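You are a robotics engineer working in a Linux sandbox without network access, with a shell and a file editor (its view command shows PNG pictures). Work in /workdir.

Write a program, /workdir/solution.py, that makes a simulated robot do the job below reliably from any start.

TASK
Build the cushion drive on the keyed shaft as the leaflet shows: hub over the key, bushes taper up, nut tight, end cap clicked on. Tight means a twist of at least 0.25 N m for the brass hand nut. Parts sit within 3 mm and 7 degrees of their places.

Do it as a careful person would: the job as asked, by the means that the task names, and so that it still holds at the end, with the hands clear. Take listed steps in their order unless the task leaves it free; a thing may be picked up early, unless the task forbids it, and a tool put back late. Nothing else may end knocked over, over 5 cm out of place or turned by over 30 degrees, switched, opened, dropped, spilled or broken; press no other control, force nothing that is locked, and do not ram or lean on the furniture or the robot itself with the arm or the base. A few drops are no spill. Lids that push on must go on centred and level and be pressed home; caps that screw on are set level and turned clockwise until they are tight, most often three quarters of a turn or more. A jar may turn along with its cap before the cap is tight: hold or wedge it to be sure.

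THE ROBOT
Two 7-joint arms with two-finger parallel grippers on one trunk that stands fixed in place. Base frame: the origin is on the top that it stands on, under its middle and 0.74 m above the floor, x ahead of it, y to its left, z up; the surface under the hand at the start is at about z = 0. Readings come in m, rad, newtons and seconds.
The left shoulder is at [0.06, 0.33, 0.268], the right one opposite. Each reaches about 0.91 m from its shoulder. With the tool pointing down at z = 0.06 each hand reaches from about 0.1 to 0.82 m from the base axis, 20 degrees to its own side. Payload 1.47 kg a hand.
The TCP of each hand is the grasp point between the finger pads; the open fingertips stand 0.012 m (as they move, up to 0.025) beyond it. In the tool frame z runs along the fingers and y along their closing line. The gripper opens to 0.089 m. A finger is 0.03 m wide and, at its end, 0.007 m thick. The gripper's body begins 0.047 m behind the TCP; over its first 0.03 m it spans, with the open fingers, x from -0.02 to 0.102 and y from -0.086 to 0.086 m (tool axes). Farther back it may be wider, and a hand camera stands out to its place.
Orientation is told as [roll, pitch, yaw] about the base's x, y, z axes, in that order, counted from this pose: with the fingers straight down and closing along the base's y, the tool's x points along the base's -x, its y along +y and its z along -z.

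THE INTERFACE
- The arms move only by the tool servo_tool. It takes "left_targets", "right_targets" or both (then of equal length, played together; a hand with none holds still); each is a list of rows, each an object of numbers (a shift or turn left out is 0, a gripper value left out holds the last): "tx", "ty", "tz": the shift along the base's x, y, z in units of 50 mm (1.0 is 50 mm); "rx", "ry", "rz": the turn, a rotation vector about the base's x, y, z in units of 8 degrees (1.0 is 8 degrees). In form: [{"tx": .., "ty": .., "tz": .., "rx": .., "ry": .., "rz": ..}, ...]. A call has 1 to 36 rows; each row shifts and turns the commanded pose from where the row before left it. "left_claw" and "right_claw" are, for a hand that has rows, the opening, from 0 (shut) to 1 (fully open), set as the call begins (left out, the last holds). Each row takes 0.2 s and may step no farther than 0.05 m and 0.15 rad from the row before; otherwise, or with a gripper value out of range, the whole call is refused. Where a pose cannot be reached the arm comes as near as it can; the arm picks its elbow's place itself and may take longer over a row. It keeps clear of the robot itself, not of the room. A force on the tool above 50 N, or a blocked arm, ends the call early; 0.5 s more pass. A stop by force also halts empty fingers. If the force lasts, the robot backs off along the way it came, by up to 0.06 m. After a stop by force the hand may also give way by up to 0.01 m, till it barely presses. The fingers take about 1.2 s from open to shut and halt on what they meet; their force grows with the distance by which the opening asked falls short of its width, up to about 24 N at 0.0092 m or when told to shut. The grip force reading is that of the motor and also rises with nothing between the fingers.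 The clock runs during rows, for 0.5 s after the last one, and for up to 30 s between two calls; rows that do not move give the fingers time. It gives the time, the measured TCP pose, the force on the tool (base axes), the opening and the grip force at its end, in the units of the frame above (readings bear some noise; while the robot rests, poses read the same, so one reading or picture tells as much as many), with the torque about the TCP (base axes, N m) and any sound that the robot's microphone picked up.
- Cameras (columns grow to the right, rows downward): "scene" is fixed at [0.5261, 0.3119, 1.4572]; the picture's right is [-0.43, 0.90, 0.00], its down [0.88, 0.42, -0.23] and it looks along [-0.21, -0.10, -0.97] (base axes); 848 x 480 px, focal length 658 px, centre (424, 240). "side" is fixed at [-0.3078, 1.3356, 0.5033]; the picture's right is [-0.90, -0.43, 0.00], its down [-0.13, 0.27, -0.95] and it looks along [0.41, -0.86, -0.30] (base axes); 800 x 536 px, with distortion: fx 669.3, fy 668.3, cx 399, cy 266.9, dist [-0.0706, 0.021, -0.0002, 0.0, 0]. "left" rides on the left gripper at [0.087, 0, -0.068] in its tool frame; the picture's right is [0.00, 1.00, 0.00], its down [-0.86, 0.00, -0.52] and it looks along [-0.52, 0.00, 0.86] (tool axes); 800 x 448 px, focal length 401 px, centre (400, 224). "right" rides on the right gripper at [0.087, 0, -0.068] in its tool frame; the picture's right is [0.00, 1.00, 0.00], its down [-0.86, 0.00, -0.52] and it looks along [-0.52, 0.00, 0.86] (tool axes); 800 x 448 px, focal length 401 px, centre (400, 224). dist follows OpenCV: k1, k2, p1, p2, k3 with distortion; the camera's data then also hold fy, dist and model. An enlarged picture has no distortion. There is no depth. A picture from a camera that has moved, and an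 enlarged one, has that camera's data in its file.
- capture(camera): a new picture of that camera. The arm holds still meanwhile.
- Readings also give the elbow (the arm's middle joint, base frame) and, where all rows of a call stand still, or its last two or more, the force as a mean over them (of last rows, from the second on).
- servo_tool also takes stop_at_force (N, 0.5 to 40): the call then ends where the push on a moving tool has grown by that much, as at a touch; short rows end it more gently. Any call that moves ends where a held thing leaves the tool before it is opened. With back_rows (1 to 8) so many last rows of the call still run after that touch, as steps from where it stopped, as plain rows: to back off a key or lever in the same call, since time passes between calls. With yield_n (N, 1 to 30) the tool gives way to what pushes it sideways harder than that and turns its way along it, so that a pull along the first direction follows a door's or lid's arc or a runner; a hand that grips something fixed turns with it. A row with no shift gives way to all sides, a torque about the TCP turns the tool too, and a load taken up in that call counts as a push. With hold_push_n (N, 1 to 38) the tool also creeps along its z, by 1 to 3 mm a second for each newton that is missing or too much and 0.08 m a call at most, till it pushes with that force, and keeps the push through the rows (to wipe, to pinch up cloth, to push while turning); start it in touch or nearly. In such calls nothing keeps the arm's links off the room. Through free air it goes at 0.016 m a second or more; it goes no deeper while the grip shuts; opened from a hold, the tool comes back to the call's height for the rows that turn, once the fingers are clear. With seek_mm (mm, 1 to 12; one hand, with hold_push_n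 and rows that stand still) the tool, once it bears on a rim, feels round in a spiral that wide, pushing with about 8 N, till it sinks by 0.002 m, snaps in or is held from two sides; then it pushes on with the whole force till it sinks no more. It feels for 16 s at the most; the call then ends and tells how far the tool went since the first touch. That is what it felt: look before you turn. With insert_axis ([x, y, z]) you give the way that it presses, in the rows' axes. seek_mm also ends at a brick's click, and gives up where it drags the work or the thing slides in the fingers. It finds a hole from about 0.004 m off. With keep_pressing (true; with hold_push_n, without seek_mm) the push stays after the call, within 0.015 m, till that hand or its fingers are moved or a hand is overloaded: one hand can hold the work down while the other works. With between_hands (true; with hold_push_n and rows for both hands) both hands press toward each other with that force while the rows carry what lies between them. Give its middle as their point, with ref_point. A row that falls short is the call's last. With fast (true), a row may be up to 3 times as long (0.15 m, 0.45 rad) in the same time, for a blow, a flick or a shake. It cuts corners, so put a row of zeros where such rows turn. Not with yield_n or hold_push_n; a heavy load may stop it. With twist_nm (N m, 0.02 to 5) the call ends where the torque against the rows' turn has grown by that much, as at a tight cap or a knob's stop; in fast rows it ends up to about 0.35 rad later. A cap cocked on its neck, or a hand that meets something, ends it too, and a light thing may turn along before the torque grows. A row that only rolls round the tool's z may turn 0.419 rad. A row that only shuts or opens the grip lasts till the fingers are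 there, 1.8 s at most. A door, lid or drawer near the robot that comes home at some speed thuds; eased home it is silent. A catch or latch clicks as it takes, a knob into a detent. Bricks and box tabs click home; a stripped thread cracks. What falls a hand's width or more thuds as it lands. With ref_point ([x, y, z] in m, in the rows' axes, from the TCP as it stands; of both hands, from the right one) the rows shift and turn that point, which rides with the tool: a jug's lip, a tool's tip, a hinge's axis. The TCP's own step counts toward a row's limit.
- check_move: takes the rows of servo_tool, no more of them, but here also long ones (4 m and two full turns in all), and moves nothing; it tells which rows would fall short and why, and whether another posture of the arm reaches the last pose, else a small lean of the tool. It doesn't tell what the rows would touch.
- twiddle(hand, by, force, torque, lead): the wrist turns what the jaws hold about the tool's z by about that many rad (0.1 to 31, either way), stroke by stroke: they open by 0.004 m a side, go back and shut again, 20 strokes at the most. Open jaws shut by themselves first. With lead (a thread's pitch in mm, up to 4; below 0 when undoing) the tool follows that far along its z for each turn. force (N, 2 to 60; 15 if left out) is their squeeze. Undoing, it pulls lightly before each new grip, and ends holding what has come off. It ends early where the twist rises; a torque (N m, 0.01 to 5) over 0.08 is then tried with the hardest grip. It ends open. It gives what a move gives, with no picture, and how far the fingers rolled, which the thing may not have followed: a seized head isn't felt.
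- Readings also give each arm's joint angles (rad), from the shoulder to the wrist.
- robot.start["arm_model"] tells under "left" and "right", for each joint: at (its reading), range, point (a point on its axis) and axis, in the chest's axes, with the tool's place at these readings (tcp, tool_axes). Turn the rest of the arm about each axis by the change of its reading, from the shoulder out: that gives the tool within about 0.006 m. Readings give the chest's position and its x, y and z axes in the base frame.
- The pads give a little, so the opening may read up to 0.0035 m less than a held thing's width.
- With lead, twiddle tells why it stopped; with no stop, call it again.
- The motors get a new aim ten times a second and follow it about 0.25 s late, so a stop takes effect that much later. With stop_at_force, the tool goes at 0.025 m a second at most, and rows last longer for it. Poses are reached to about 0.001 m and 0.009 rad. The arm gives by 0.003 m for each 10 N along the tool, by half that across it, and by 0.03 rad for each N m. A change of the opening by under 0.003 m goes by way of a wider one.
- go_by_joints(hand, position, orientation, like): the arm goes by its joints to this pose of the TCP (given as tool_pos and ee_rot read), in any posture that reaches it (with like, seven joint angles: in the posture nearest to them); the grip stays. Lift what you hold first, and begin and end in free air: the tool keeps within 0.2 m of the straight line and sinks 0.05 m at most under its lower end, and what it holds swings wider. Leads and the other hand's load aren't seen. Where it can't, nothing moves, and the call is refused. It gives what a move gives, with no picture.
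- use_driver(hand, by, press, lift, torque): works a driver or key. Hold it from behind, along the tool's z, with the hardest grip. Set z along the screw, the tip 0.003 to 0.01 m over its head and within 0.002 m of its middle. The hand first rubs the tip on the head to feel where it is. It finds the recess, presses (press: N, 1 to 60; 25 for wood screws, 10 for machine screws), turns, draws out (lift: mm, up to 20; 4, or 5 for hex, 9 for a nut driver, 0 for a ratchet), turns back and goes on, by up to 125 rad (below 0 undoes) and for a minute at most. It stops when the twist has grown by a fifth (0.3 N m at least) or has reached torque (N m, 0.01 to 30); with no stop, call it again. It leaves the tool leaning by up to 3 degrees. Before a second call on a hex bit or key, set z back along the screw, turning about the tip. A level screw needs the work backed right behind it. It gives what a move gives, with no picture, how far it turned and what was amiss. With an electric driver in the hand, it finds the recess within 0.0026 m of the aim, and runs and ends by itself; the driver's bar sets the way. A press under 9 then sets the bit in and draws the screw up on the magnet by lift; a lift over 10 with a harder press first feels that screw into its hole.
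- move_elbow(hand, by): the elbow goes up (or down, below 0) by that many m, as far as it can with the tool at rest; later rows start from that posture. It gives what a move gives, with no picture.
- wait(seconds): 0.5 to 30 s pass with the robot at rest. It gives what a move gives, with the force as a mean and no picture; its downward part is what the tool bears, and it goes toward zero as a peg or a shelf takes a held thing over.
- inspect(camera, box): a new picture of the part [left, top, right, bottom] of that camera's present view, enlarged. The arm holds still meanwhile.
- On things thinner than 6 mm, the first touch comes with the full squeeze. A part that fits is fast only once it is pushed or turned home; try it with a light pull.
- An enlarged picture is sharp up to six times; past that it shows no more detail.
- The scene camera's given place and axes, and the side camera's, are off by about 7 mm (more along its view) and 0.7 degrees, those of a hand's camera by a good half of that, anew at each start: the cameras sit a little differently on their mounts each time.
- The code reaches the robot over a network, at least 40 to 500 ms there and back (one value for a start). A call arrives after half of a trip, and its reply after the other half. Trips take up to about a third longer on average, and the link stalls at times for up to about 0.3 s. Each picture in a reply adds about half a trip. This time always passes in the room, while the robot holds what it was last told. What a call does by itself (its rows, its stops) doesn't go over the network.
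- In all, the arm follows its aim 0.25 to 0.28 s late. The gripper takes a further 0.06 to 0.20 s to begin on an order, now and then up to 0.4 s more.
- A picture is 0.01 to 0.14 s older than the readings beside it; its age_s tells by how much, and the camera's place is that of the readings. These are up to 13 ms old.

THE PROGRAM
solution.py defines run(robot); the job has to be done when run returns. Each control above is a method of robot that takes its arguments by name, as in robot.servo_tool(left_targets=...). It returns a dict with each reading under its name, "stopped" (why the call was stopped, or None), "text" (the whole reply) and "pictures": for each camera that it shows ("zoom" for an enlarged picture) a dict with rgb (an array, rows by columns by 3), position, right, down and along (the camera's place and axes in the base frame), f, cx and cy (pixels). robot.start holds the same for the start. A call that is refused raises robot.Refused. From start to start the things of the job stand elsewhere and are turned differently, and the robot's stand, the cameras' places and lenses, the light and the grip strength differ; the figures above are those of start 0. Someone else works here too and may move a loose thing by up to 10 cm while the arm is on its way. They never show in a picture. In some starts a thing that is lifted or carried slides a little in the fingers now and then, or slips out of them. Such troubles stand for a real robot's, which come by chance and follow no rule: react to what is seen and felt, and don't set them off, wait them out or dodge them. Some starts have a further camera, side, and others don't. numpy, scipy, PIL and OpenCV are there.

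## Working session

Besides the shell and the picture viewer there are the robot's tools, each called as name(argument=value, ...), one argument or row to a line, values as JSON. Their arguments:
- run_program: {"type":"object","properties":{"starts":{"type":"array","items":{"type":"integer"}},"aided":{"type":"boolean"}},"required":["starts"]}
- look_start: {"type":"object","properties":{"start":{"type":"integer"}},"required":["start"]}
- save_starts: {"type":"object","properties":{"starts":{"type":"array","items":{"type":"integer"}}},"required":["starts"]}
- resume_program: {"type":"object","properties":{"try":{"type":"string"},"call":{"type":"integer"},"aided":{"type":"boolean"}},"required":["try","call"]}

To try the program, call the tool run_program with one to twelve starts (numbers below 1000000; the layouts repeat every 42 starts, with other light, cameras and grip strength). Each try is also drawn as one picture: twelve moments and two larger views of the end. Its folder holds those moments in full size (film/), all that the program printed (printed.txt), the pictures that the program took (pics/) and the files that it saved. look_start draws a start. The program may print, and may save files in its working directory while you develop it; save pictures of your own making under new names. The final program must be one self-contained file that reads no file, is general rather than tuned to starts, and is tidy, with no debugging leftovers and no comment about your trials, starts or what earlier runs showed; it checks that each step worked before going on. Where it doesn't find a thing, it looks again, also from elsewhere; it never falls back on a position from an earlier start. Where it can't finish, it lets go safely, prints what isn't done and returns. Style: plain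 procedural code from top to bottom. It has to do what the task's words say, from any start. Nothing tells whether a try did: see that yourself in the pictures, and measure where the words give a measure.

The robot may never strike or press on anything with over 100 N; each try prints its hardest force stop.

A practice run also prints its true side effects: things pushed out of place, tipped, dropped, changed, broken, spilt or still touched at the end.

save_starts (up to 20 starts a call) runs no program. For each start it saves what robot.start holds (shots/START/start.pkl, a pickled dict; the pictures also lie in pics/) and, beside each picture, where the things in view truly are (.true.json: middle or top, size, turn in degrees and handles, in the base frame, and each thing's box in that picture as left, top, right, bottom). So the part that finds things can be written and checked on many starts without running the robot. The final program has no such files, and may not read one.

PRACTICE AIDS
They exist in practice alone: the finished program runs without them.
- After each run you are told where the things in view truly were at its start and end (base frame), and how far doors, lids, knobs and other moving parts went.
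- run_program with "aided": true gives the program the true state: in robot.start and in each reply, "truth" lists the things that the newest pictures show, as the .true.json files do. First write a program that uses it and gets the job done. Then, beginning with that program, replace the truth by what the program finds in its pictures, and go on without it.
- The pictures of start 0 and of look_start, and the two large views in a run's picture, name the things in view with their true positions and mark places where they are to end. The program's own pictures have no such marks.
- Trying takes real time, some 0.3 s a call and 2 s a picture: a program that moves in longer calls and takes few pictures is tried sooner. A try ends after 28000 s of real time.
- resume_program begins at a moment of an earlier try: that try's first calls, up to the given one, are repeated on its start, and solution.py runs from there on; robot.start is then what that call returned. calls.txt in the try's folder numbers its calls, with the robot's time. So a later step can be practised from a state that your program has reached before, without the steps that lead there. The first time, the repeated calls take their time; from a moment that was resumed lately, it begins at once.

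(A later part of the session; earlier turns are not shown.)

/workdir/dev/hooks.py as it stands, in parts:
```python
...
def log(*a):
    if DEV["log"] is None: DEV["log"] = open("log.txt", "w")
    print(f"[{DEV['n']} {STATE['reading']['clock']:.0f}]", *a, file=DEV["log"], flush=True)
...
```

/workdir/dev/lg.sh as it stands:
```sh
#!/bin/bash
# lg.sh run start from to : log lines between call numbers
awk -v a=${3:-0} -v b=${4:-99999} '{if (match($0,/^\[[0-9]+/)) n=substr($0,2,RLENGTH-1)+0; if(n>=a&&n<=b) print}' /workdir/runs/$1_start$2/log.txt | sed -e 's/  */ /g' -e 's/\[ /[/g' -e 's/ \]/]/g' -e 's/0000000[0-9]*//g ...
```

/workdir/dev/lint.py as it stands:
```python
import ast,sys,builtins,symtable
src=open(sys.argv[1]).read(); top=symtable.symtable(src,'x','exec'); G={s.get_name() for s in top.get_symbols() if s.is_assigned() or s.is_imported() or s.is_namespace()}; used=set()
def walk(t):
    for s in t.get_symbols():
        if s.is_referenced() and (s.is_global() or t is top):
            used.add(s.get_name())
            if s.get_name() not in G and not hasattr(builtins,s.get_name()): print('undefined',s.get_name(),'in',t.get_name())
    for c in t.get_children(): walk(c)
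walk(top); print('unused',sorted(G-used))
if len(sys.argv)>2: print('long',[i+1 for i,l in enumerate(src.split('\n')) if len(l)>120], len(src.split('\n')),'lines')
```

```bash
cd /workdir
cat > dev/odd.py <<'E'
import sys,re,glob,collections
import numpy as np
run=sys.argv[1]; S=sys.argv[2:] or [d.split('start')[1] for d in sorted(glob.glob(f'/workdir/runs/{run}_start*'))]
for s in S:
    print('==',s); st=collections.defaultdict(list); kind=''
    for l in open(f'/workdir/runs/{run}_start{s}/log.txt'):
        l=re.sub(r' +',' ',l.rstrip()).replace('[ ','[').replace(' ]',']'); l=re.sub(r'0000000\d*','',l)
        if 'CHECKPOINT' in l: kind=l.split()[-1]
        m=re.search(r' m ([\d.]+)',l); show=False
        for tag,lo in (('<inspect_part',.42),('<measure_held',.33),('<check_seated',.33)):
            if tag in l and m:
                st[tag[1:4]+' '+kind].append(float(m[1])); show|=float(m[1])<lo
        t=re.search(r'true off \[([^\]]*)\]',l)
        if t and abs(np.array(t[1].split(),float)).max()>2: show=True
        t=re.search(r'shift\(tool\) \[([^\]]*)\] turn \[([^\]]*)\]',l)
        if t and (abs(np.array(t[1].split(),float)).max()>1.6 or abs(np.array(t[2].split(),float)).max()>3): show=True
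        t=re.search(r'off seat \[([^\]]*)\]',l)
        if t: st['z '+kind].append(float(t[1].split()[2]))
        t=re.search(r'cost ([\d.]+)',l)
        if t and (float(t[1])>4 or 'to drive' not in l): show=True
        if re.search(r'False|None$|None |seek|REFUSED|find_again|fall short|twiddle|sound|NOTE',l) and 'stopped: None []' not in l: show=True
        if 'stopped: ' in l and 'as much as was asked' not in l: show=True
        if 'SHORT' in l and 'stop_at_force' not in l: show=True
        if show: print(' ',kind,l[:200])
    if '-v' in sys.argv[0:1] or len(S)<5: print('  ',' '.join(f'{k} {min(v):.2g}..{max(v):.2g};' for k,v in sorted(st.items()) if not k.startswith('ins')))
E
python3 dev/odd.py 013
```

```text
== 19
  pin [58 138] <plan_transfer 1.6s> None
  pin [58 138] <plan_transfer 1.1s> None
  pin [58 138] <plan_transfer 1.8s> None
  pin [58 138] <plan_transfer 0.0s> None
  pin [58 138] <plan_transfer 1.8s> None
  pin [58 138] <plan_transfer 0.2s> pin left cost 4.14 open 0.026 lean 37 pick [0.1729 0.3791 0.0306] to pin [200. -80. 0.] tilt 0.0 hd 0 yaw -71.1 m 0.00
  pin [58 138] <plan_transfer 1.2s> sleeve left cost 0.92 open 0.056 lean 0 pick [0.2804 0.4064 0.0492] to sleeve [200. -80. 0.] tilt 0.0 hd 0 yaw -71.1 m 0.00
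  pin [76 180] <plan_transfer 1.9s> None
  pin [76 180] <plan_transfer 0.2s> pin left cost 3.84 open 0.026 lean 37 pick [0.1729 0.3791 0.0306] to pin [340. 180. 0.] tilt 0.0 hd 0 yaw -28.2 m 0.00
  pin [92 213] <plan_transfer 3.4s> pin left cost 5.07 open 0.026 lean 47 pick [0.1804 0.09 0.0297] to drive
  pin [92 213] <plan_transfer 1.8s> None
  pin [92 213] <plan_transfer 0.9s> pin left cost 4.47 open 0.026 lean 37 pick [0.1869 0.0901 0.0306] to pin [340. 180. 0.] tilt 0.0 hd 0 yaw -28.2 m 0.00
  pin [102 241] servo_tool stopped: [('left hand out of reach, approached as far as the arm can', 'row 22 (row 22: the arm would meet the other arm; short by 0.006 m and 0.017 rad)')]
  pin [103 242] servo_tool stopped: [('left hand out of reach, approached as far as the arm can', 'row 4 (row 4: the arm would meet the other arm; short by 0.004 m and 0.017 rad)')]
  pin [103 242] move left [0.452 -0.377 0.052] SHORT err [-287.3 177.7 236.5] [668. -484. -922.] F [-0.1 -0.2 -0.6] w 0.012 {'speed': 0.15}
  pin [113 264] <inspect_part 1.8s> True pin [55. 242. -0.] tilt 0.0 hd -51 yaw 0.0 m 0.41 moved [-0.1 -0.8 -0.] | true off [-0. 1. 0.3] tilt 0 yaw -99.0
  bush [221 442] servo_tool stopped: stopped in row 1 (right hand): it sank and bears again, or is held from two sides [('the right tool went since the first touch', [-0.0026, -0.0005, -0.0226])]
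  bush [221 442] move right [0.336 0.027 0.094] SHORT err [-2.2 -0.5 -22.7] [5. -5. 1.] F [-0.1 -0.6 1.7] w 0.0223 {'hold_push_n': 15, 'seek_mm': 3, 'insert_axis': [0, 0, -1]}
  bush [238 482] servo_tool stopped: stopped in row 1 (right hand): it sank and bears again, or is held from two sides [('the right tool went since the first touch', [-0.0021, -0.0001, -0.0168])]
  bush [238 482] move right [0.301 0.094 0.092] SHORT err [-2. 0.4 -22.] [14. -9. -0.] F [0. -1.9 2.7] w 0.0217 {'hold_push_n': 15, 'seek_mm': 3, 'insert_axis': [0, 0, -1]}
  bush [255 523] servo_tool stopped: [('the right tool went since the first touch', [-0.0024, 0.0029, -0.0002])]
  bush [255 523] move right [0.338 0.07 0.092] SHORT err [-2. 2.8 -22.1] [0. -7. 18.] F [1. -4.5 10.7] w 0.0217 {'hold_push_n': 15, 'seek_mm': 3, 'insert_axis': [0, 0, -1]}
  bush [257 526] move right [0.336 0.073 0.144] SHORT err [-2.9 0.6 -5.4] [5. 9. -16.] F [0. -0.3 0.8] w 0.0275 {'speed': 0.1}
  bush [272 552] servo_tool stopped: stopped in row 1 (right hand): it sank and bears again, or is held from two sides [('the right tool went since the first touch', [-0.0024, -0.0035, -0.0236])]
  bush [272 552] move right [0.264 0.074 0.094] SHORT err [-2.5 -3.6 -23.7] [2. -5. -2.] F [-0.9 -0.9 2.4] w 0.0223 {'hold_push_n': 15, 'seek_mm': 3, 'insert_axis': [0, 0, -1]}
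  bush [275 555] <check_seated 1.8s> True bush [264.7 72.6 39.5] tilt 0.0 hd -131 yaw -0.0 m 0.36 | true off [-1.7 -2.6 1.] tilt 0 yaw 162.0
  bush [289 592] servo_tool stopped: [('the right tool went since the first touch', [-0.001, -0.0012, -0.0002])]
  bush [289 592] move right [0.262 0.032 0.094] ok err [-0.4 -0.2 -0.1] [6. -3. -16.] F [1.7 -0.3 7.6] w 0.0219 {'hold_push_n': 15, 'seek_mm': 3, 'insert_axis': [0, 0, -1]}
  bush [289 592] <insert 50.8s> False off seat [-1.5 1.3 23.5]
  bush [290 593] move right [0.263 0.03 0.106] SHORT err [-1.7 -3.3 -4.3] [0. 4. -0.] F [0. -0.1 -0.7] w 0.0219 {'speed': 0.05}
  bush [295 603] servo_tool stopped: stopped in row 1 (right hand): it sank and bears again, or is held from two sides [('the right tool went since the first touch', [-0.0004, -0.0012, -0.0222])]
  bush [295 603] move right [0.264 0.031 0.092] SHORT err [-0.4 -1. -22.4] [2. -2. -1.] F [-0.7 -0.5 1.2] w 0.0219 {'hold_push_n': 15, 'seek_mm': 3, 'insert_axis': [0, 0, -1]}
  bush [314 643] servo_tool stopped: stopped in row 1 (left hand): it sank and bears again, or is held from two sides [('the left tool went since the first touch', [-0.0017, 0.0026, -0.0223])]
  bush [314 643] move left [0.299 0.007 0.094] SHORT err [-1.2 2.1 -23.] [-7. -3. 0.] F [0.2 0.7 3.4] w 0.0219 {'hold_push_n': 15, 'seek_mm': 3, 'insert_axis': [0, 0, -1]}
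  sleeve [331 677] servo_tool stopped: stopped in row 1 (left hand): it sank and bears again, or is held from two sides [('the left tool went since the first touch', [-0.0016, 0.0, -0.0024])]
  sleeve [331 677] move left [0.301 0.05 0.124] SHORT err [-2.2 -0.4 -41.] [-1. -17. -19.] F [0.3 0.3 -2.6] w 0.0415 {'hold_push_n': 15, 'seek_mm': 3, 'insert_axis': [0, 0, -1]}
  pulley [348 709] servo_tool stopped: stopped in row 1 (left hand): it sank and bears again, or is held from two sides [('the left tool went since the first touch', [-0.0007, 0.0005, -0.0249])]
  pulley [348 709] move left [0.301 0.047 0.11] SHORT err [-0.3 0.5 -25.] [11. 9. -3.] F [-0.1 -0.1 -2.6] w 0.0538 {'hold_push_n': 15, 'seek_mm': 3, 'insert_axis': [0, 0, -1]}
  washer [367 754] servo_tool stopped: stopped in row 1 (right hand): it sank and bears again, or is held from two sides [('the right tool went since the first touch', [-0.0007, 0.0008, -0.0012])]
  washer [367 754] move right [0.3 0.052 0.119] SHORT err [-0.6 0.7 -5.4] [-3. -16. 8.] F [-0.4 0.9 -0.4] w 0.0517 {'hold_push_n': 15, 'seek_mm': 3, 'insert_axis': [0, 0, -1]}
  washer [367 754] <insert 13.0s> False off seat [-0.8 2.1 14.]
  washer [370 760] <measure_held 0.1s> shift(tool) [0.61 -0.08 -0.7] turn [-0. 0.5 0.] washer [299.4 50. 140.8] tilt 0.4 hd 91 yaw 16.3 m 0.18 | true off [0.6 -1. 2.2] tilt 18 yaw -98.0
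  washer [373 779] servo_tool stopped: stopped in row 1 (right hand): it sank and bears again, or is held from two sides [('the right tool went since the first touch', [-0.0004, 0.0031, -0.0054])]
  washer [373 779] move right [0.299 0.053 0.113] SHORT err [0. 2.9 -5.5] [-74. 8. -2.] F [-0.3 0.2 0.8] w 0.0517 {'hold_push_n': 15, 'seek_mm': 3, 'insert_axis': [0, 0, -1]}
  washer [373 779] <insert 48.6s> False off seat [-1.2 2.8 9.2]
  washer [376 785] <measure_held 0.1s> shift(tool) [-0.33 0.02 -0.03] turn [-0. 0.5 0.] washer [299.9 50.4 140.] tilt 0.7 hd 82 yaw 16.3 m 0.19 | true off [1.1 -2.5 7.] tilt 15 yaw -98.0
  washer [379 795] servo_tool stopped: stopped in row 1 (right hand): it sank and bears again, or is held from two sides [('the right tool went since the first touch', [-0.0008, 0.0017, -0.0199])]
  washer [379 795] move right [0.3 0.052 0.116] SHORT err [-0.5 2.4 -20.5] [8. 20. -2.] F [-0.4 -1.2 0.] w 0.0517 {'hold_push_n': 15, 'seek_mm': 3, 'insert_axis': [0, 0, -1]}
  spacer [386 807] <inspect_part 1.7s> True spacer [413. -332.5 -0.] tilt 0.0 hd -136 yaw 0.0 m 0.52 moved [-0.8 0.5 0.] None
  spacer [393 820] <measure_held 0.1s> shift(tool) [-0.86 -0.74 1.11] turn [0. -0.4 0.] spacer [300. 49.4 138.1] tilt 0.2 hd 175 yaw 60.6 m 0.38 None
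  spacer [398 827] <check_seated 2.1s> True spacer [299.6 49.8 82.2] tilt 0.0 hd -93 yaw -0.0 m 0.44 None
  nut [402 836] <inspect_part 1.6s> True nut [465.6 -189. 0.] tilt 0.0 hd -80 yaw 0.0 m 0.54 moved [0.1 -1.7 0.] None
  nut [409 848] <measure_held 0.1s> shift(tool) [0.31 -0.01 0.2] turn [-0. -0.1 -0.] nut [300. 50. 140.6] tilt 0.2 hd -170 yaw 40.4 m 0.50 None
   che bush 0.36..0.71; che hub 0.52..0.52; che pin 0.36..0.55; che pulley 0.74..0.74; che sleeve 0.68..0.68; che spacer 0.44..0.44; che washer 0.65..0.65; mea bush 0.4..0.51; mea hub 0.53..0.53; mea nut 0.5..0.5; mea pin 0.37..0.5; mea pulley 0.6..0.6; mea sleeve 0.52..0.52; mea spacer 0.38..0.38; mea washer 0.18..0.59; z bush -1..24; z hub 0.3..0.3; z pin -1..1; z pulley -2.4..-2.4; z sleeve -2.3..-2.3; z spacer -1.3..-1.3; z washer -2.8..14;
== 2
  pin [108 227] <check_seated 1.7s> True pin [336.7 -27.4 28.3] tilt 0.0 hd -68 yaw 0.0 m 0.26 | true off [0.3 -2.6 -0.] tilt 0 yaw -134.0
  pin [119 245] <measure_held 0.0s> shift(tool) [-0.33 -0.19 0.15] turn [-0. -0.6 -0.] pin [338.4 -69.7 47.9] tilt 0.2 hd 1 yaw -57.0 m 0.18 | true off [-1.4 0.7 -0.6] tilt 0 yaw -164.0
  pin [140 275] <check_seated 1.4s> True pin [264.7 -27.9 28.3] tilt 0.0 hd -56 yaw -0.0 m 0.32 | true off [0.3 -0.1 -0.1] tilt 0 yaw -4.0
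  bush [172 345] servo_tool stopped: stopped in row 1 (right hand): it sank and bears again, or is held from two sides [('the right tool went since the first touch', [0.0005, -0.0017, 0.0])]
  bush [172 345] move right [0.302 -0.003 0.092] SHORT err [0.8 -2.3 -21.7] [28. -3. -5.] F [-0.3 1.2 1.6] w 0.0222 {'hold_push_n': 15, 'seek_mm': 3, 'insert_axis': [0, 0, -1]}
  bush [189 376] servo_tool stopped: stopped in row 1 (right hand): it sank and bears again, or is held from two sides [('the right tool went since the first touch', [0.0, -0.0007, -0.0237])]
  bush [189 376] move right [0.336 -0.07 0.092] SHORT err [0.3 -0.6 -23.6] [-4. 3. 12.] F [-0.8 -1.9 2.3] w 0.0219 {'hold_push_n': 15, 'seek_mm': 3, 'insert_axis': [0, 0, -1]}
  bush [206 404] servo_tool stopped: stopped in row 1 (right hand): it sank and bears again, or is held from two sides [('the right tool went since the first touch', [-0.0008, -0.0005, -0.0219])]
  bush [206 404] move right [0.265 -0.03 0.092] SHORT err [-0.8 -0.2 -22.2] [-5. 5. -3.] F [-0.1 -0.7 1.5] w 0.0215 {'hold_push_n': 15, 'seek_mm': 3, 'insert_axis': [0, 0, -1]}
  bush [223 433] servo_tool stopped: stopped in row 1 (right hand): it sank and bears again, or is held from two sides [('the right tool went since the first touch', [0.0004, -0.0021, -0.0239])]
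  bush [223 433] move right [0.299 -0.09 0.093] SHORT err [1.2 -1.8 -23.9] [-8. -4. -2.] F [-0.9 -0.4 1.] w 0.022 {'hold_push_n': 15, 'seek_mm': 3, 'insert_axis': [0, 0, -1]}
  bush [240 474] servo_tool stopped: [('the right tool went since the first touch', [-0.0011, 0.0016, -0.0003])]
  bush [240 474] move right [0.262 -0.068 0.093] ok err [-0.9 2. -0.2] [6. -8. 12.] F [1.3 -3.4 11.9] w 0.0214 {'hold_push_n': 15, 'seek_mm': 3, 'insert_axis': [0, 0, -1]}
  bush [240 474] <insert 59.1s> False off seat [-2.5 3.3 23.3]
  bush [241 475] move right [0.263 -0.07 0.105] SHORT err [-2.8 0.5 -4.6] [7. -6. 5.] F [0.3 -0.4 -0.1] w 0.0214 {'speed': 0.05}
  bush [246 499] servo_tool stopped: [('the right tool went since the first touch', [-0.0003, 0.0016, 0.0001])]
  bush [246 499] move right [0.34 -0.028 0.093] ok err [-0.1 1.7 -0.2] [-6. -0. -7.] F [0.1 -2.5 8.6] w 0.0214 {'hold_push_n': 15, 'seek_mm': 3, 'insert_axis': [0, 0, -1]}
  bush [246 499] <insert 62.5s> False off seat [2.4 2.6 23.5]
  bush [247 500] move right [0.338 -0.029 0.106] SHORT err [-1.5 1.1 -4.1] [-1. 5. -4.] F [-0.7 0. 0.2] w 0.0214 {'speed': 0.05}
  bush [252 515] servo_tool stopped: stopped in row 1 (right hand): it sank and bears again, or is held from two sides [('the right tool went since the first touch', [-0.003, -0.0013, -0.023])]
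  bush [252 515] move right [0.338 -0.027 0.092] SHORT err [-2.6 -1.2 -23.] [2. -3. -0.] F [0.7 0.2 2.1] w 0.0214 {'hold_push_n': 15, 'seek_mm': 3, 'insert_axis': [0, 0, -1]}
  bush [269 542] servo_tool stopped: stopped in row 1 (right hand): it sank and bears again, or is held from two sides [('the right tool went since the first touch', [-0.0015, -0.0011, -0.0223])]
  bush [269 542] move right [0.264 -0.071 0.09] SHORT err [-1.1 -0.5 -22.] [6. -4. 2.] F [0.3 -0.4 1.7] w 0.0222 {'hold_push_n': 15, 'seek_mm': 3, 'insert_axis': [0, 0, -1]}
  pulley [308 625] <check_seated 2.3s> True pulley [298.9 -51.1 39.7] tilt 0.0 hd 19 yaw 179.5 m 0.76 | true off [2.1 0.1 0.8] tilt 0 yaw -91.0
  spacer [328 660] <inspect_part 1.7s> True spacer [164.2 -442.9 -0.] tilt 0.0 hd 141 yaw -0.0 m 0.51 moved [-0.2 -0.7 0.] None
  spacer [335 675] <measure_held 0.1s> shift(tool) [-0.51 -0.15 1.19] turn [0. 0.5 -0.1] spacer [300.7 -49. 139.6] tilt 0.9 hd -155 yaw 91.8 m 0.45 None
  spacer [338 687] servo_tool stopped: stopped in row 1 (right hand): it sank and bears again, or is held from two sides [('the right tool went since the first touch', [-0.0011, -0.0017, -0.0076])]
  spacer [338 687] move right [0.3 -0.05 0.126] SHORT err [-1.4 -1.8 -11.9] [10. -3. 3.] F [-0.7 1.2 0.5] w 0.0319 {'hold_push_n': 15, 'seek_mm': 3, 'insert_axis': [0, 0, -1]}
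  spacer [341 690] <check_seated 1.8s> True spacer [300. -49.7 82.2] tilt 0.0 hd -126 yaw 0.0 m 0.55 None
  nut [345 697] <inspect_part 2.3s> True nut [349.5 -312.3 0.] tilt 0.0 hd 79 yaw 0.0 m 0.72 moved [-0.1 -1.1 0.] None
  nut [352 710] <measure_held 0.1s> shift(tool) [-1.1 0.36 -0.19] turn [0. 0.1 -0.] nut [301.9 -50.6 139.9] tilt 0.0 hd 122 yaw 41.1 m 0.54 None
   che bush 0.47..0.72; che hub 0.52..0.52; che pin 0.26..0.62; che pulley 0.76..0.76; che sleeve 0.79..0.79; che spacer 0.55..0.55; che washer 0.7..0.7; mea bush 0.4..0.5; mea hub 0.54..0.54; mea nut 0.54..0.54; mea pin 0.18..0.43; mea pulley 0.58..0.58; mea sleeve 0.61..0.61; mea spacer 0.45..0.45; mea washer 0.59..0.59; z bush -0.9..24; z hub 0.4..0.4; z pin -0.9..1.1; z pulley 1.2..1.2; z sleeve -0.3..-0.3; z spacer -1.8..-1.8; z washer 0.2..0.2;
== 34
  pin [58 133] <plan_transfer 1.9s> pin left cost 4.09 open 0.089 lean 40 pick [0.0589 0.2364 0.0392] to drive
  pin [64 148] <inspect_part 1.6s> True pin [59.1 258. -0.] tilt 0.0 hd -69 yaw -0.0 m 0.36 moved [-0. -1. -0.] | true off [-0.1 1. 0.3] tilt 0 yaw -142.0
  pin [90 187] <inspect_part 1.3s> False pin [236.1 290.7 0.] tilt 0.0 hd -118 yaw 0.0 m 0.00 moved [-1.2 0.8 0.] | true off [-66.1 70.3 -9.8] tilt 97 yaw -25.0
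  pin [104 228] servo_tool stopped: [('the left tool went since the first touch', [-0.0003, 0.0004, -0.001])]
  pin [104 228] move left [0.343 0.13 0.081] SHORT err [0.3 0.9 -7.6] [2. 17. -3.] F [-0.3 -4.8 7.7] w 0.0116 {'hold_push_n': 15, 'seek_mm': 3, 'insert_axis': [0, 0, -1]}
  pin [106 233] move left [0.343 0.131 0.148] SHORT err [-2.8 3.3 -5.4] [7. 6. -1.] F [-0.4 0.4 0.6] w 0.0176 {'speed': 0.1}
  pin [107 233] <check_seated 1.4s> True pin [337.1 131.1 28.3] tilt 0.0 hd 71 yaw 0.0 m 0.30 | true off [-0.1 -0.1 -0.1] tilt 0 yaw -167.0
  pin [123 258] <check_seated 1.4s> True pin [335.9 172.7 28.3] tilt 0.0 hd -62 yaw -0.0 m 0.32 | true off [0.1 -0.7 -0.1] tilt 0 yaw 85.0
  pin [134 275] <measure_held 0.1s> shift(tool) [-0.72 0.26 -0.2] turn [0. -0.6 0.] pin [264. 129.2 48.8] tilt 0.4 hd -151 yaw -41.5 m 0.21 | true off [-0.9 -1.2 -0.5] tilt 1 yaw 11.0
  pin [149 297] servo_tool stopped: stopped in row 18 (left hand): the held thing left the tool []
  pin [149 297] move left [0.298 0.192 0.092] SHORT err [30.8 11.9 5.7] [4. -8. 91.] F [-0.6 -0.1 -0.9] w 0.0 {'speed': 0.15}
  pin [157 308] <find_again 17.6s> ['pin [158.6 373.9 10.3] tilt 97.0 hd -48 yaw 132.2 m 0.41']
  pin [157 308] <plan_transfer 1.6s> pin left cost 6.32 open 0.026 lean 47 pick [0.1847 0.3452 0.0297] to drive
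  pin [160 322] <inspect_part 1.1s> True pin [158.8 373.9 10.3] tilt 97.0 hd -47 yaw 132.5 m 0.39 moved [0.2 -0. -0.] | true off [-0.7 0.1 -0.1] tilt 97 yaw -25.0
  pin [194 373] <find_again 70.0s> ['pin [400.3 251. 14.5] tilt 0.0 hd 13 yaw -0.0 m 0.47']
  bush [220 437] <measure_held 0.1s> shift(tool) [-1.79 -0.27 1.01] turn [0.1 0.1 -0.4] bush [332.8 171.6 76.4] tilt 0.4 hd -82 yaw 51.2 m 0.51 | true off [0.2 0.5 1.1] tilt 1 yaw -40.0
  bush [239 466] servo_tool stopped: stopped in row 1 (left hand): it sank and bears again, or is held from two sides [('the left tool went since the first touch', [-0.0013, -0.0004, -0.0218])]
  bush [239 466] move left [0.338 0.131 0.092] SHORT err [-0.8 -0.8 -22.3] [3. -3. 0.] F [-0.3 0.5 2.9] w 0.0222 {'hold_push_n': 15, 'seek_mm': 3, 'insert_axis': [0, 0, -1]}
  bush [256 490] servo_tool stopped: stopped in row 1 (left hand): it sank and bears again, or is held from two sides [('the left tool went since the first touch', [-0.0009, 0.0014, -0.0222])]
  bush [256 490] move left [0.301 0.107 0.091] SHORT err [-0.6 0.9 -22.4] [4. 1. 1.] F [-0.3 0.5 1.3] w 0.0216 {'hold_push_n': 15, 'seek_mm': 3, 'insert_axis': [0, 0, -1]}
  bush [273 519] servo_tool stopped: stopped in row 1 (left hand): it sank and bears again, or is held from two sides [('the left tool went since the first touch', [-0.0019, 0.0001, -0.023])]
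  bush [273 519] move left [0.267 0.128 0.092] SHORT err [-1.5 -0.7 -23.2] [7. 7. 0.] F [-0.1 0.5 0.8] w 0.0222 {'hold_push_n': 15, 'seek_mm': 3, 'insert_axis': [0, 0, -1]}
  bush [290 546] servo_tool stopped: stopped in row 1 (left hand): it sank and bears again, or is held from two sides [('the left tool went since the first touch', [-0.0019, 0.0008, -0.0222])]
  bush [290 546] move left [0.298 0.191 0.092] SHORT err [-1.2 0.7 -22.3] [6. -2. -2.] F [-0.8 0.2 1.8] w 0.0215 {'hold_push_n': 15, 'seek_mm': 3, 'insert_axis': [0, 0, -1]}
  bush [303 564] servo_tool stopped: stopped in row 10 (left hand): the held thing left the tool [('heard', 'thud')]
  bush [303 564] move left [0.263 0.17 0.105] SHORT err [144.8 -168.3 89.7] [-4. -4. -125.] F [0.7 -0.2 0.5] w 0.0 {'speed': 0.15}
  bush [311 573] <find_again 12.4s> ['bush [358.4 18.8 -0.] tilt 0.0 hd -28 yaw 0.0 m 0.73']
  bush [324 598] servo_tool stopped: stopped in row 1 (left hand): it sank and bears again, or is held from two sides [('the left tool went since the first touch', [-0.001, 0.0003, -0.0221])]
  bush [324 598] move left [0.264 0.17 0.092] SHORT err [-0.5 -0.3 -22.] [0. 1. -3.] F [-0.5 0.4 1.5] w 0.0216 {'hold_push_n': 15, 'seek_mm': 3, 'insert_axis': [0, 0, -1]}
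  sleeve [338 618] <measure_held 0.1s> shift(tool) [-0.41 -0.19 1.83] turn [0. 1.8 -0.] sleeve [298.8 150.7 139.1] tilt 1.5 hd -116 yaw -28.7 m 0.48 | true off [0.4 -0.3 -1.] tilt 1 yaw -99.0
  sleeve [341 630] servo_tool stopped: stopped in row 1 (left hand): it sank and bears again, or is held from two sides [('the left tool went since the first touch', [-0.0004, -0.0003, -0.0006])]
  sleeve [341 630] move left [0.3 0.152 0.092] ok err [-0.2 -0.6 -0.5] [8. -2. -6.] F [1. 0.4 -1.] w 0.0416 {'hold_push_n': 15, 'seek_mm': 3, 'insert_axis': [0, 0, -1]}
  sleeve [341 630] <insert 33.2s> False off seat [-0.9 -0.3 3.4]
  pulley [359 661] servo_tool stopped: stopped in row 1 (left hand): the held thing left the tool []
  pulley [359 661] move left [0.3 0.151 0.188] SHORT err [-18.6 -204.2 -87.8] [0. -0. -247.] F [0. 0. 0.2] w 0.0001 {'speed': 0.15}
  pulley [368 678] <find_again 25.6s> ['pulley [280.4 -53.4 -0.] tilt 0.0 hd -160 yaw 49.4 m 0.75']
  spacer [403 739] <inspect_part 1.3s> True spacer [504.9 -1.1 -0.] tilt 0.0 hd -143 yaw 0.0 m 0.44 moved [0.2 0.6 0.] None
  spacer [410 750] <measure_held 0.2s> shift(tool) [-0.12 0.1 1.68] turn [0. -0.2 0.] spacer [301.9 149.4 137.9] tilt 0.6 hd 111 yaw 23.6 m 0.31 None
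  spacer [413 757] servo_tool stopped: stopped in row 1 (right hand): it sank and bears again, or is held from two sides [('the right tool went since the first touch', [-0.0002, 0.0003, -0.0105])]
  spacer [413 757] move right [0.303 0.148 0.125] SHORT err [-2.8 1.9 -13.6] [5. 8. -9.] F [-0.4 -1.4 0.6] w 0.0318 {'hold_push_n': 15, 'seek_mm': 3, 'insert_axis': [0, 0, -1]}
  spacer [416 759] <check_seated 1.8s> True spacer [299.6 150.9 82.2] tilt 0.0 hd 174 yaw 0.0 m 0.43 None
  nut [416 759] <plan_transfer 3.8s> None
  nut [416 759] <plan_transfer 3.5s> nut right cost 1.35 open 0.053 lean 10 pick [0.2291 -0.2646 0.0311] to nut [200. -80. 0.] tilt 0.0 hd 0 yaw -71.1 m 0.00
  nut [420 768] <inspect_part 1.8s> True nut [226.8 -265.1 0.] tilt 0.0 hd -173 yaw -0.0 m 0.61 moved [1.6 1.1 0.] None
  nut [427 778] <measure_held 0.1s> shift(tool) [0.26 -0.25 0.73] turn [-0. 0.2 0.1] nut [359.7 -200.5 22.] tilt 0.1 hd 67 yaw 1.8 m 0.54 None
  nut [435 789] <inspect_part 1.7s> True nut [357.8 -200.5 -0.] tilt 0.0 hd 115 yaw -0.0 m 0.64 moved [-2.2 -0.5 -0.] None
  nut [442 800] <measure_held 0.1s> shift(tool) [0.59 0.43 0.31] turn [0. 0.4 -0.] nut [299.1 151.1 140.2] tilt 0.6 hd -19 yaw 36.4 m 0.47 None
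   che bush 0.67..0.71; che hub 0.62..0.62; che pin 0.3..0.39; che pulley 0.73..0.73; che sleeve 0.76..0.76; che spacer 0.43..0.43; che washer 0.6..0.6; mea bush 0.38..0.51; mea hub 0.48..0.48; mea nut 0.47..0.54; mea pin 0.21..0.42; mea pulley 0.6..0.6; mea sleeve 0.37..0.48; mea spacer 0.31..0.31; mea washer 0.5..0.5; z bush -0.8..-0.1; z hub -0.5..-0.5; z nut -0.8..-0.8; z pin -1.4..0.6; z pulley 0.8..0.8; z sleeve 2.3..3.4; z spacer -1.7..-1.7; z washer -0.6..-0.6;
== 5
  bush [172 327] servo_tool stopped: stopped in row 1 (right hand): it sank and bears again, or is held from two sides [('the right tool went since the first touch', [-0.0008, -0.0002, -0.0212])]
  bush [172 327] move right [0.292 0.028 0.094] SHORT err [-0.3 0.4 -21.6] [-9. 3. 1.] F [0.1 -1.6 3.] w 0.0221 {'hold_push_n': 15, 'seek_mm': 3, 'insert_axis': [0, 0, -1]}
  bush [189 357] servo_tool stopped: stopped in row 1 (right hand): it sank and bears again, or is held from two sides [('the right tool went since the first touch', [-0.0011, -0.0008, -0.0221])]
  bush [189 357] move right [0.252 0.047 0.093] SHORT err [-0.7 0.1 -22.4] [-2. -4. -2.] F [-0.5 -0.3 2.2] w 0.0216 {'hold_push_n': 15, 'seek_mm': 3, 'insert_axis': [0, 0, -1]}
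  bush [206 382] servo_tool stopped: stopped in row 1 (right hand): it sank and bears again, or is held from two sides [('the right tool went since the first touch', [0.0004, 0.0005, -0.0217])]
  bush [206 382] move right [0.288 -0.022 0.093] SHORT err [0.4 0.8 -21.7] [0. 6. 5.] F [-0.9 0. 1.4] w 0.0214 {'hold_push_n': 15, 'seek_mm': 3, 'insert_axis': [0, 0, -1]}
  bush [223 412] servo_tool stopped: stopped in row 1 (right hand): it sank and bears again, or is held from two sides [('the right tool went since the first touch', [-0.0021, -0.0025, -0.023])]
  bush [223 412] move right [0.216 -0.019 0.092] SHORT err [-1.9 -2.5 -23.1] [-7. -4. -4.] F [0. -0.8 3.] w 0.0216 {'hold_push_n': 15, 'seek_mm': 3, 'insert_axis': [0, 0, -1]}
  bush [240 443] servo_tool stopped: stopped in row 1 (right hand): it sank and bears again, or is held from two sides [('the right tool went since the first touch', [0.0001, -0.001, -0.0233])]
  bush [240 443] move right [0.198 0.023 0.094] SHORT err [0.4 -0.8 -23.6] [-5. -14. -4.] F [0. 0. 2.8] w 0.0218 {'hold_push_n': 15, 'seek_mm': 3, 'insert_axis': [0, 0, -1]}
  bush [257 473] servo_tool stopped: stopped in row 1 (right hand): it sank and bears again, or is held from two sides [('the right tool went since the first touch', [-0.0034, -0.0016, -0.0237])]
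  bush [257 473] move right [0.251 -0.043 0.094] SHORT err [-3.1 -0.9 -23.7] [2. 14. 2.] F [0.4 0.8 1.8] w 0.0219 {'hold_push_n': 15, 'seek_mm': 3, 'insert_axis': [0, 0, -1]}
  bush [260 476] <check_seated 1.8s> True bush [249.4 -43. 39.5] tilt 0.0 hd -82 yaw 0.0 m 0.45 | true off [-2.4 -0. 1.] tilt 0 yaw -18.0
  sleeve [276 512] servo_tool stopped: stopped in row 1 (left hand): it sank and bears again, or is held from two sides [('the left tool went since the first touch', [0.0005, 0.0012, -0.0281])]
  sleeve [276 512] move left [0.249 -0.001 0.125] SHORT err [1.1 1.5 -39.8] [-9. 7. -2.] F [0.7 0.7 -1.7] w 0.0418 {'hold_push_n': 15, 'seek_mm': 3, 'insert_axis': [0, 0, -1]}
  spacer [317 586] <inspect_part 1.5s> True spacer [374.9 -177. -0.] tilt 0.0 hd -161 yaw -0.0 m 0.50 moved [1.4 -0.7 0.] None
  spacer [324 598] <measure_held 0.1s> shift(tool) [-0.87 0.12 1.44] turn [0. -0.5 0.] spacer [249.6 -0.7 138.3] tilt 0.4 hd 30 yaw 33.8 m 0.49 None
  spacer [329 605] <check_seated 1.8s> True spacer [250.5 -0.2 82.2] tilt 0.0 hd 46 yaw -0.0 m 0.55 None
  nut [333 612] <inspect_part 1.8s> True nut [471.3 -272.6 0.] tilt 0.0 hd -19 yaw 0.0 m 0.70 moved [1.2 0.2 0.] None
  nut [340 625] <measure_held 0.1s> shift(tool) [0.19 0.33 0.35] turn [0. -0.3 0.] nut [251. 0. 139.6] tilt 0.3 hd -33 yaw 52.3 m 0.66 None
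   che bush 0.45..0.71; che hub 0.68..0.68; che pin 0.35..0.52; che pulley 0.79..0.79; che sleeve 0.7..0.7; che spacer 0.55..0.55; che washer 0.72..0.72; mea bush 0.4..0.57; mea hub 0.68..0.68; mea nut 0.66..0.66; mea pin 0.39..0.42; mea pulley 0.66..0.66; mea sleeve 0.56..0.56; mea spacer 0.49..0.49; mea washer 0.68..0.68; z bush -0.7..-0; z hub 0.4..0.4; z pin -0.2..0.1; z pulley 1.1..1.1; z sleeve -2.3..-2.3; z spacer -1.1..-1.1; z washer -0.3..-0.3;
```

```bash
cd /workdir; wc -l dev/src/*.py dev/*.py
```

```text
   203 dev/src/10_shapes.py
   141 dev/src/20_vision.py
   289 dev/src/30_find.py
   220 dev/src/40_arm.py
   171 dev/src/50_plan.py
    81 dev/src/60_job.py
   233 dev/src/70_handle.py
    79 dev/base.py
    38 dev/cal0.py
    26 dev/col.py
    36 dev/dims.py
    26 dev/dv.py
    35 dev/fixd.py
    70 dev/hooks.py
    22 dev/kin.py
    10 dev/lint.py
    12 dev/mont.py
    25 dev/odd.py
    17 dev/p_first.py
    35 dev/p_probe.py
    12 dev/p_survey.py
  1338 dev/sol.py
    16 dev/tcal.py
    23 dev/tcover.py
    15 dev/tdbg.py
    19 dev/tfix.py
    18 dev/tgrip.py
    32 dev/tparts.py
    13 dev/tplan.py
    10 dev/tplan2.py
    20 dev/tprobe.py
    13 dev/tprobe2.py
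    11 dev/tprobe3.py
     8 dev/truth.py
    18 dev/tshow.py
    15 dev/unw2.py
    18 dev/unwrap.py
  3368 total
```

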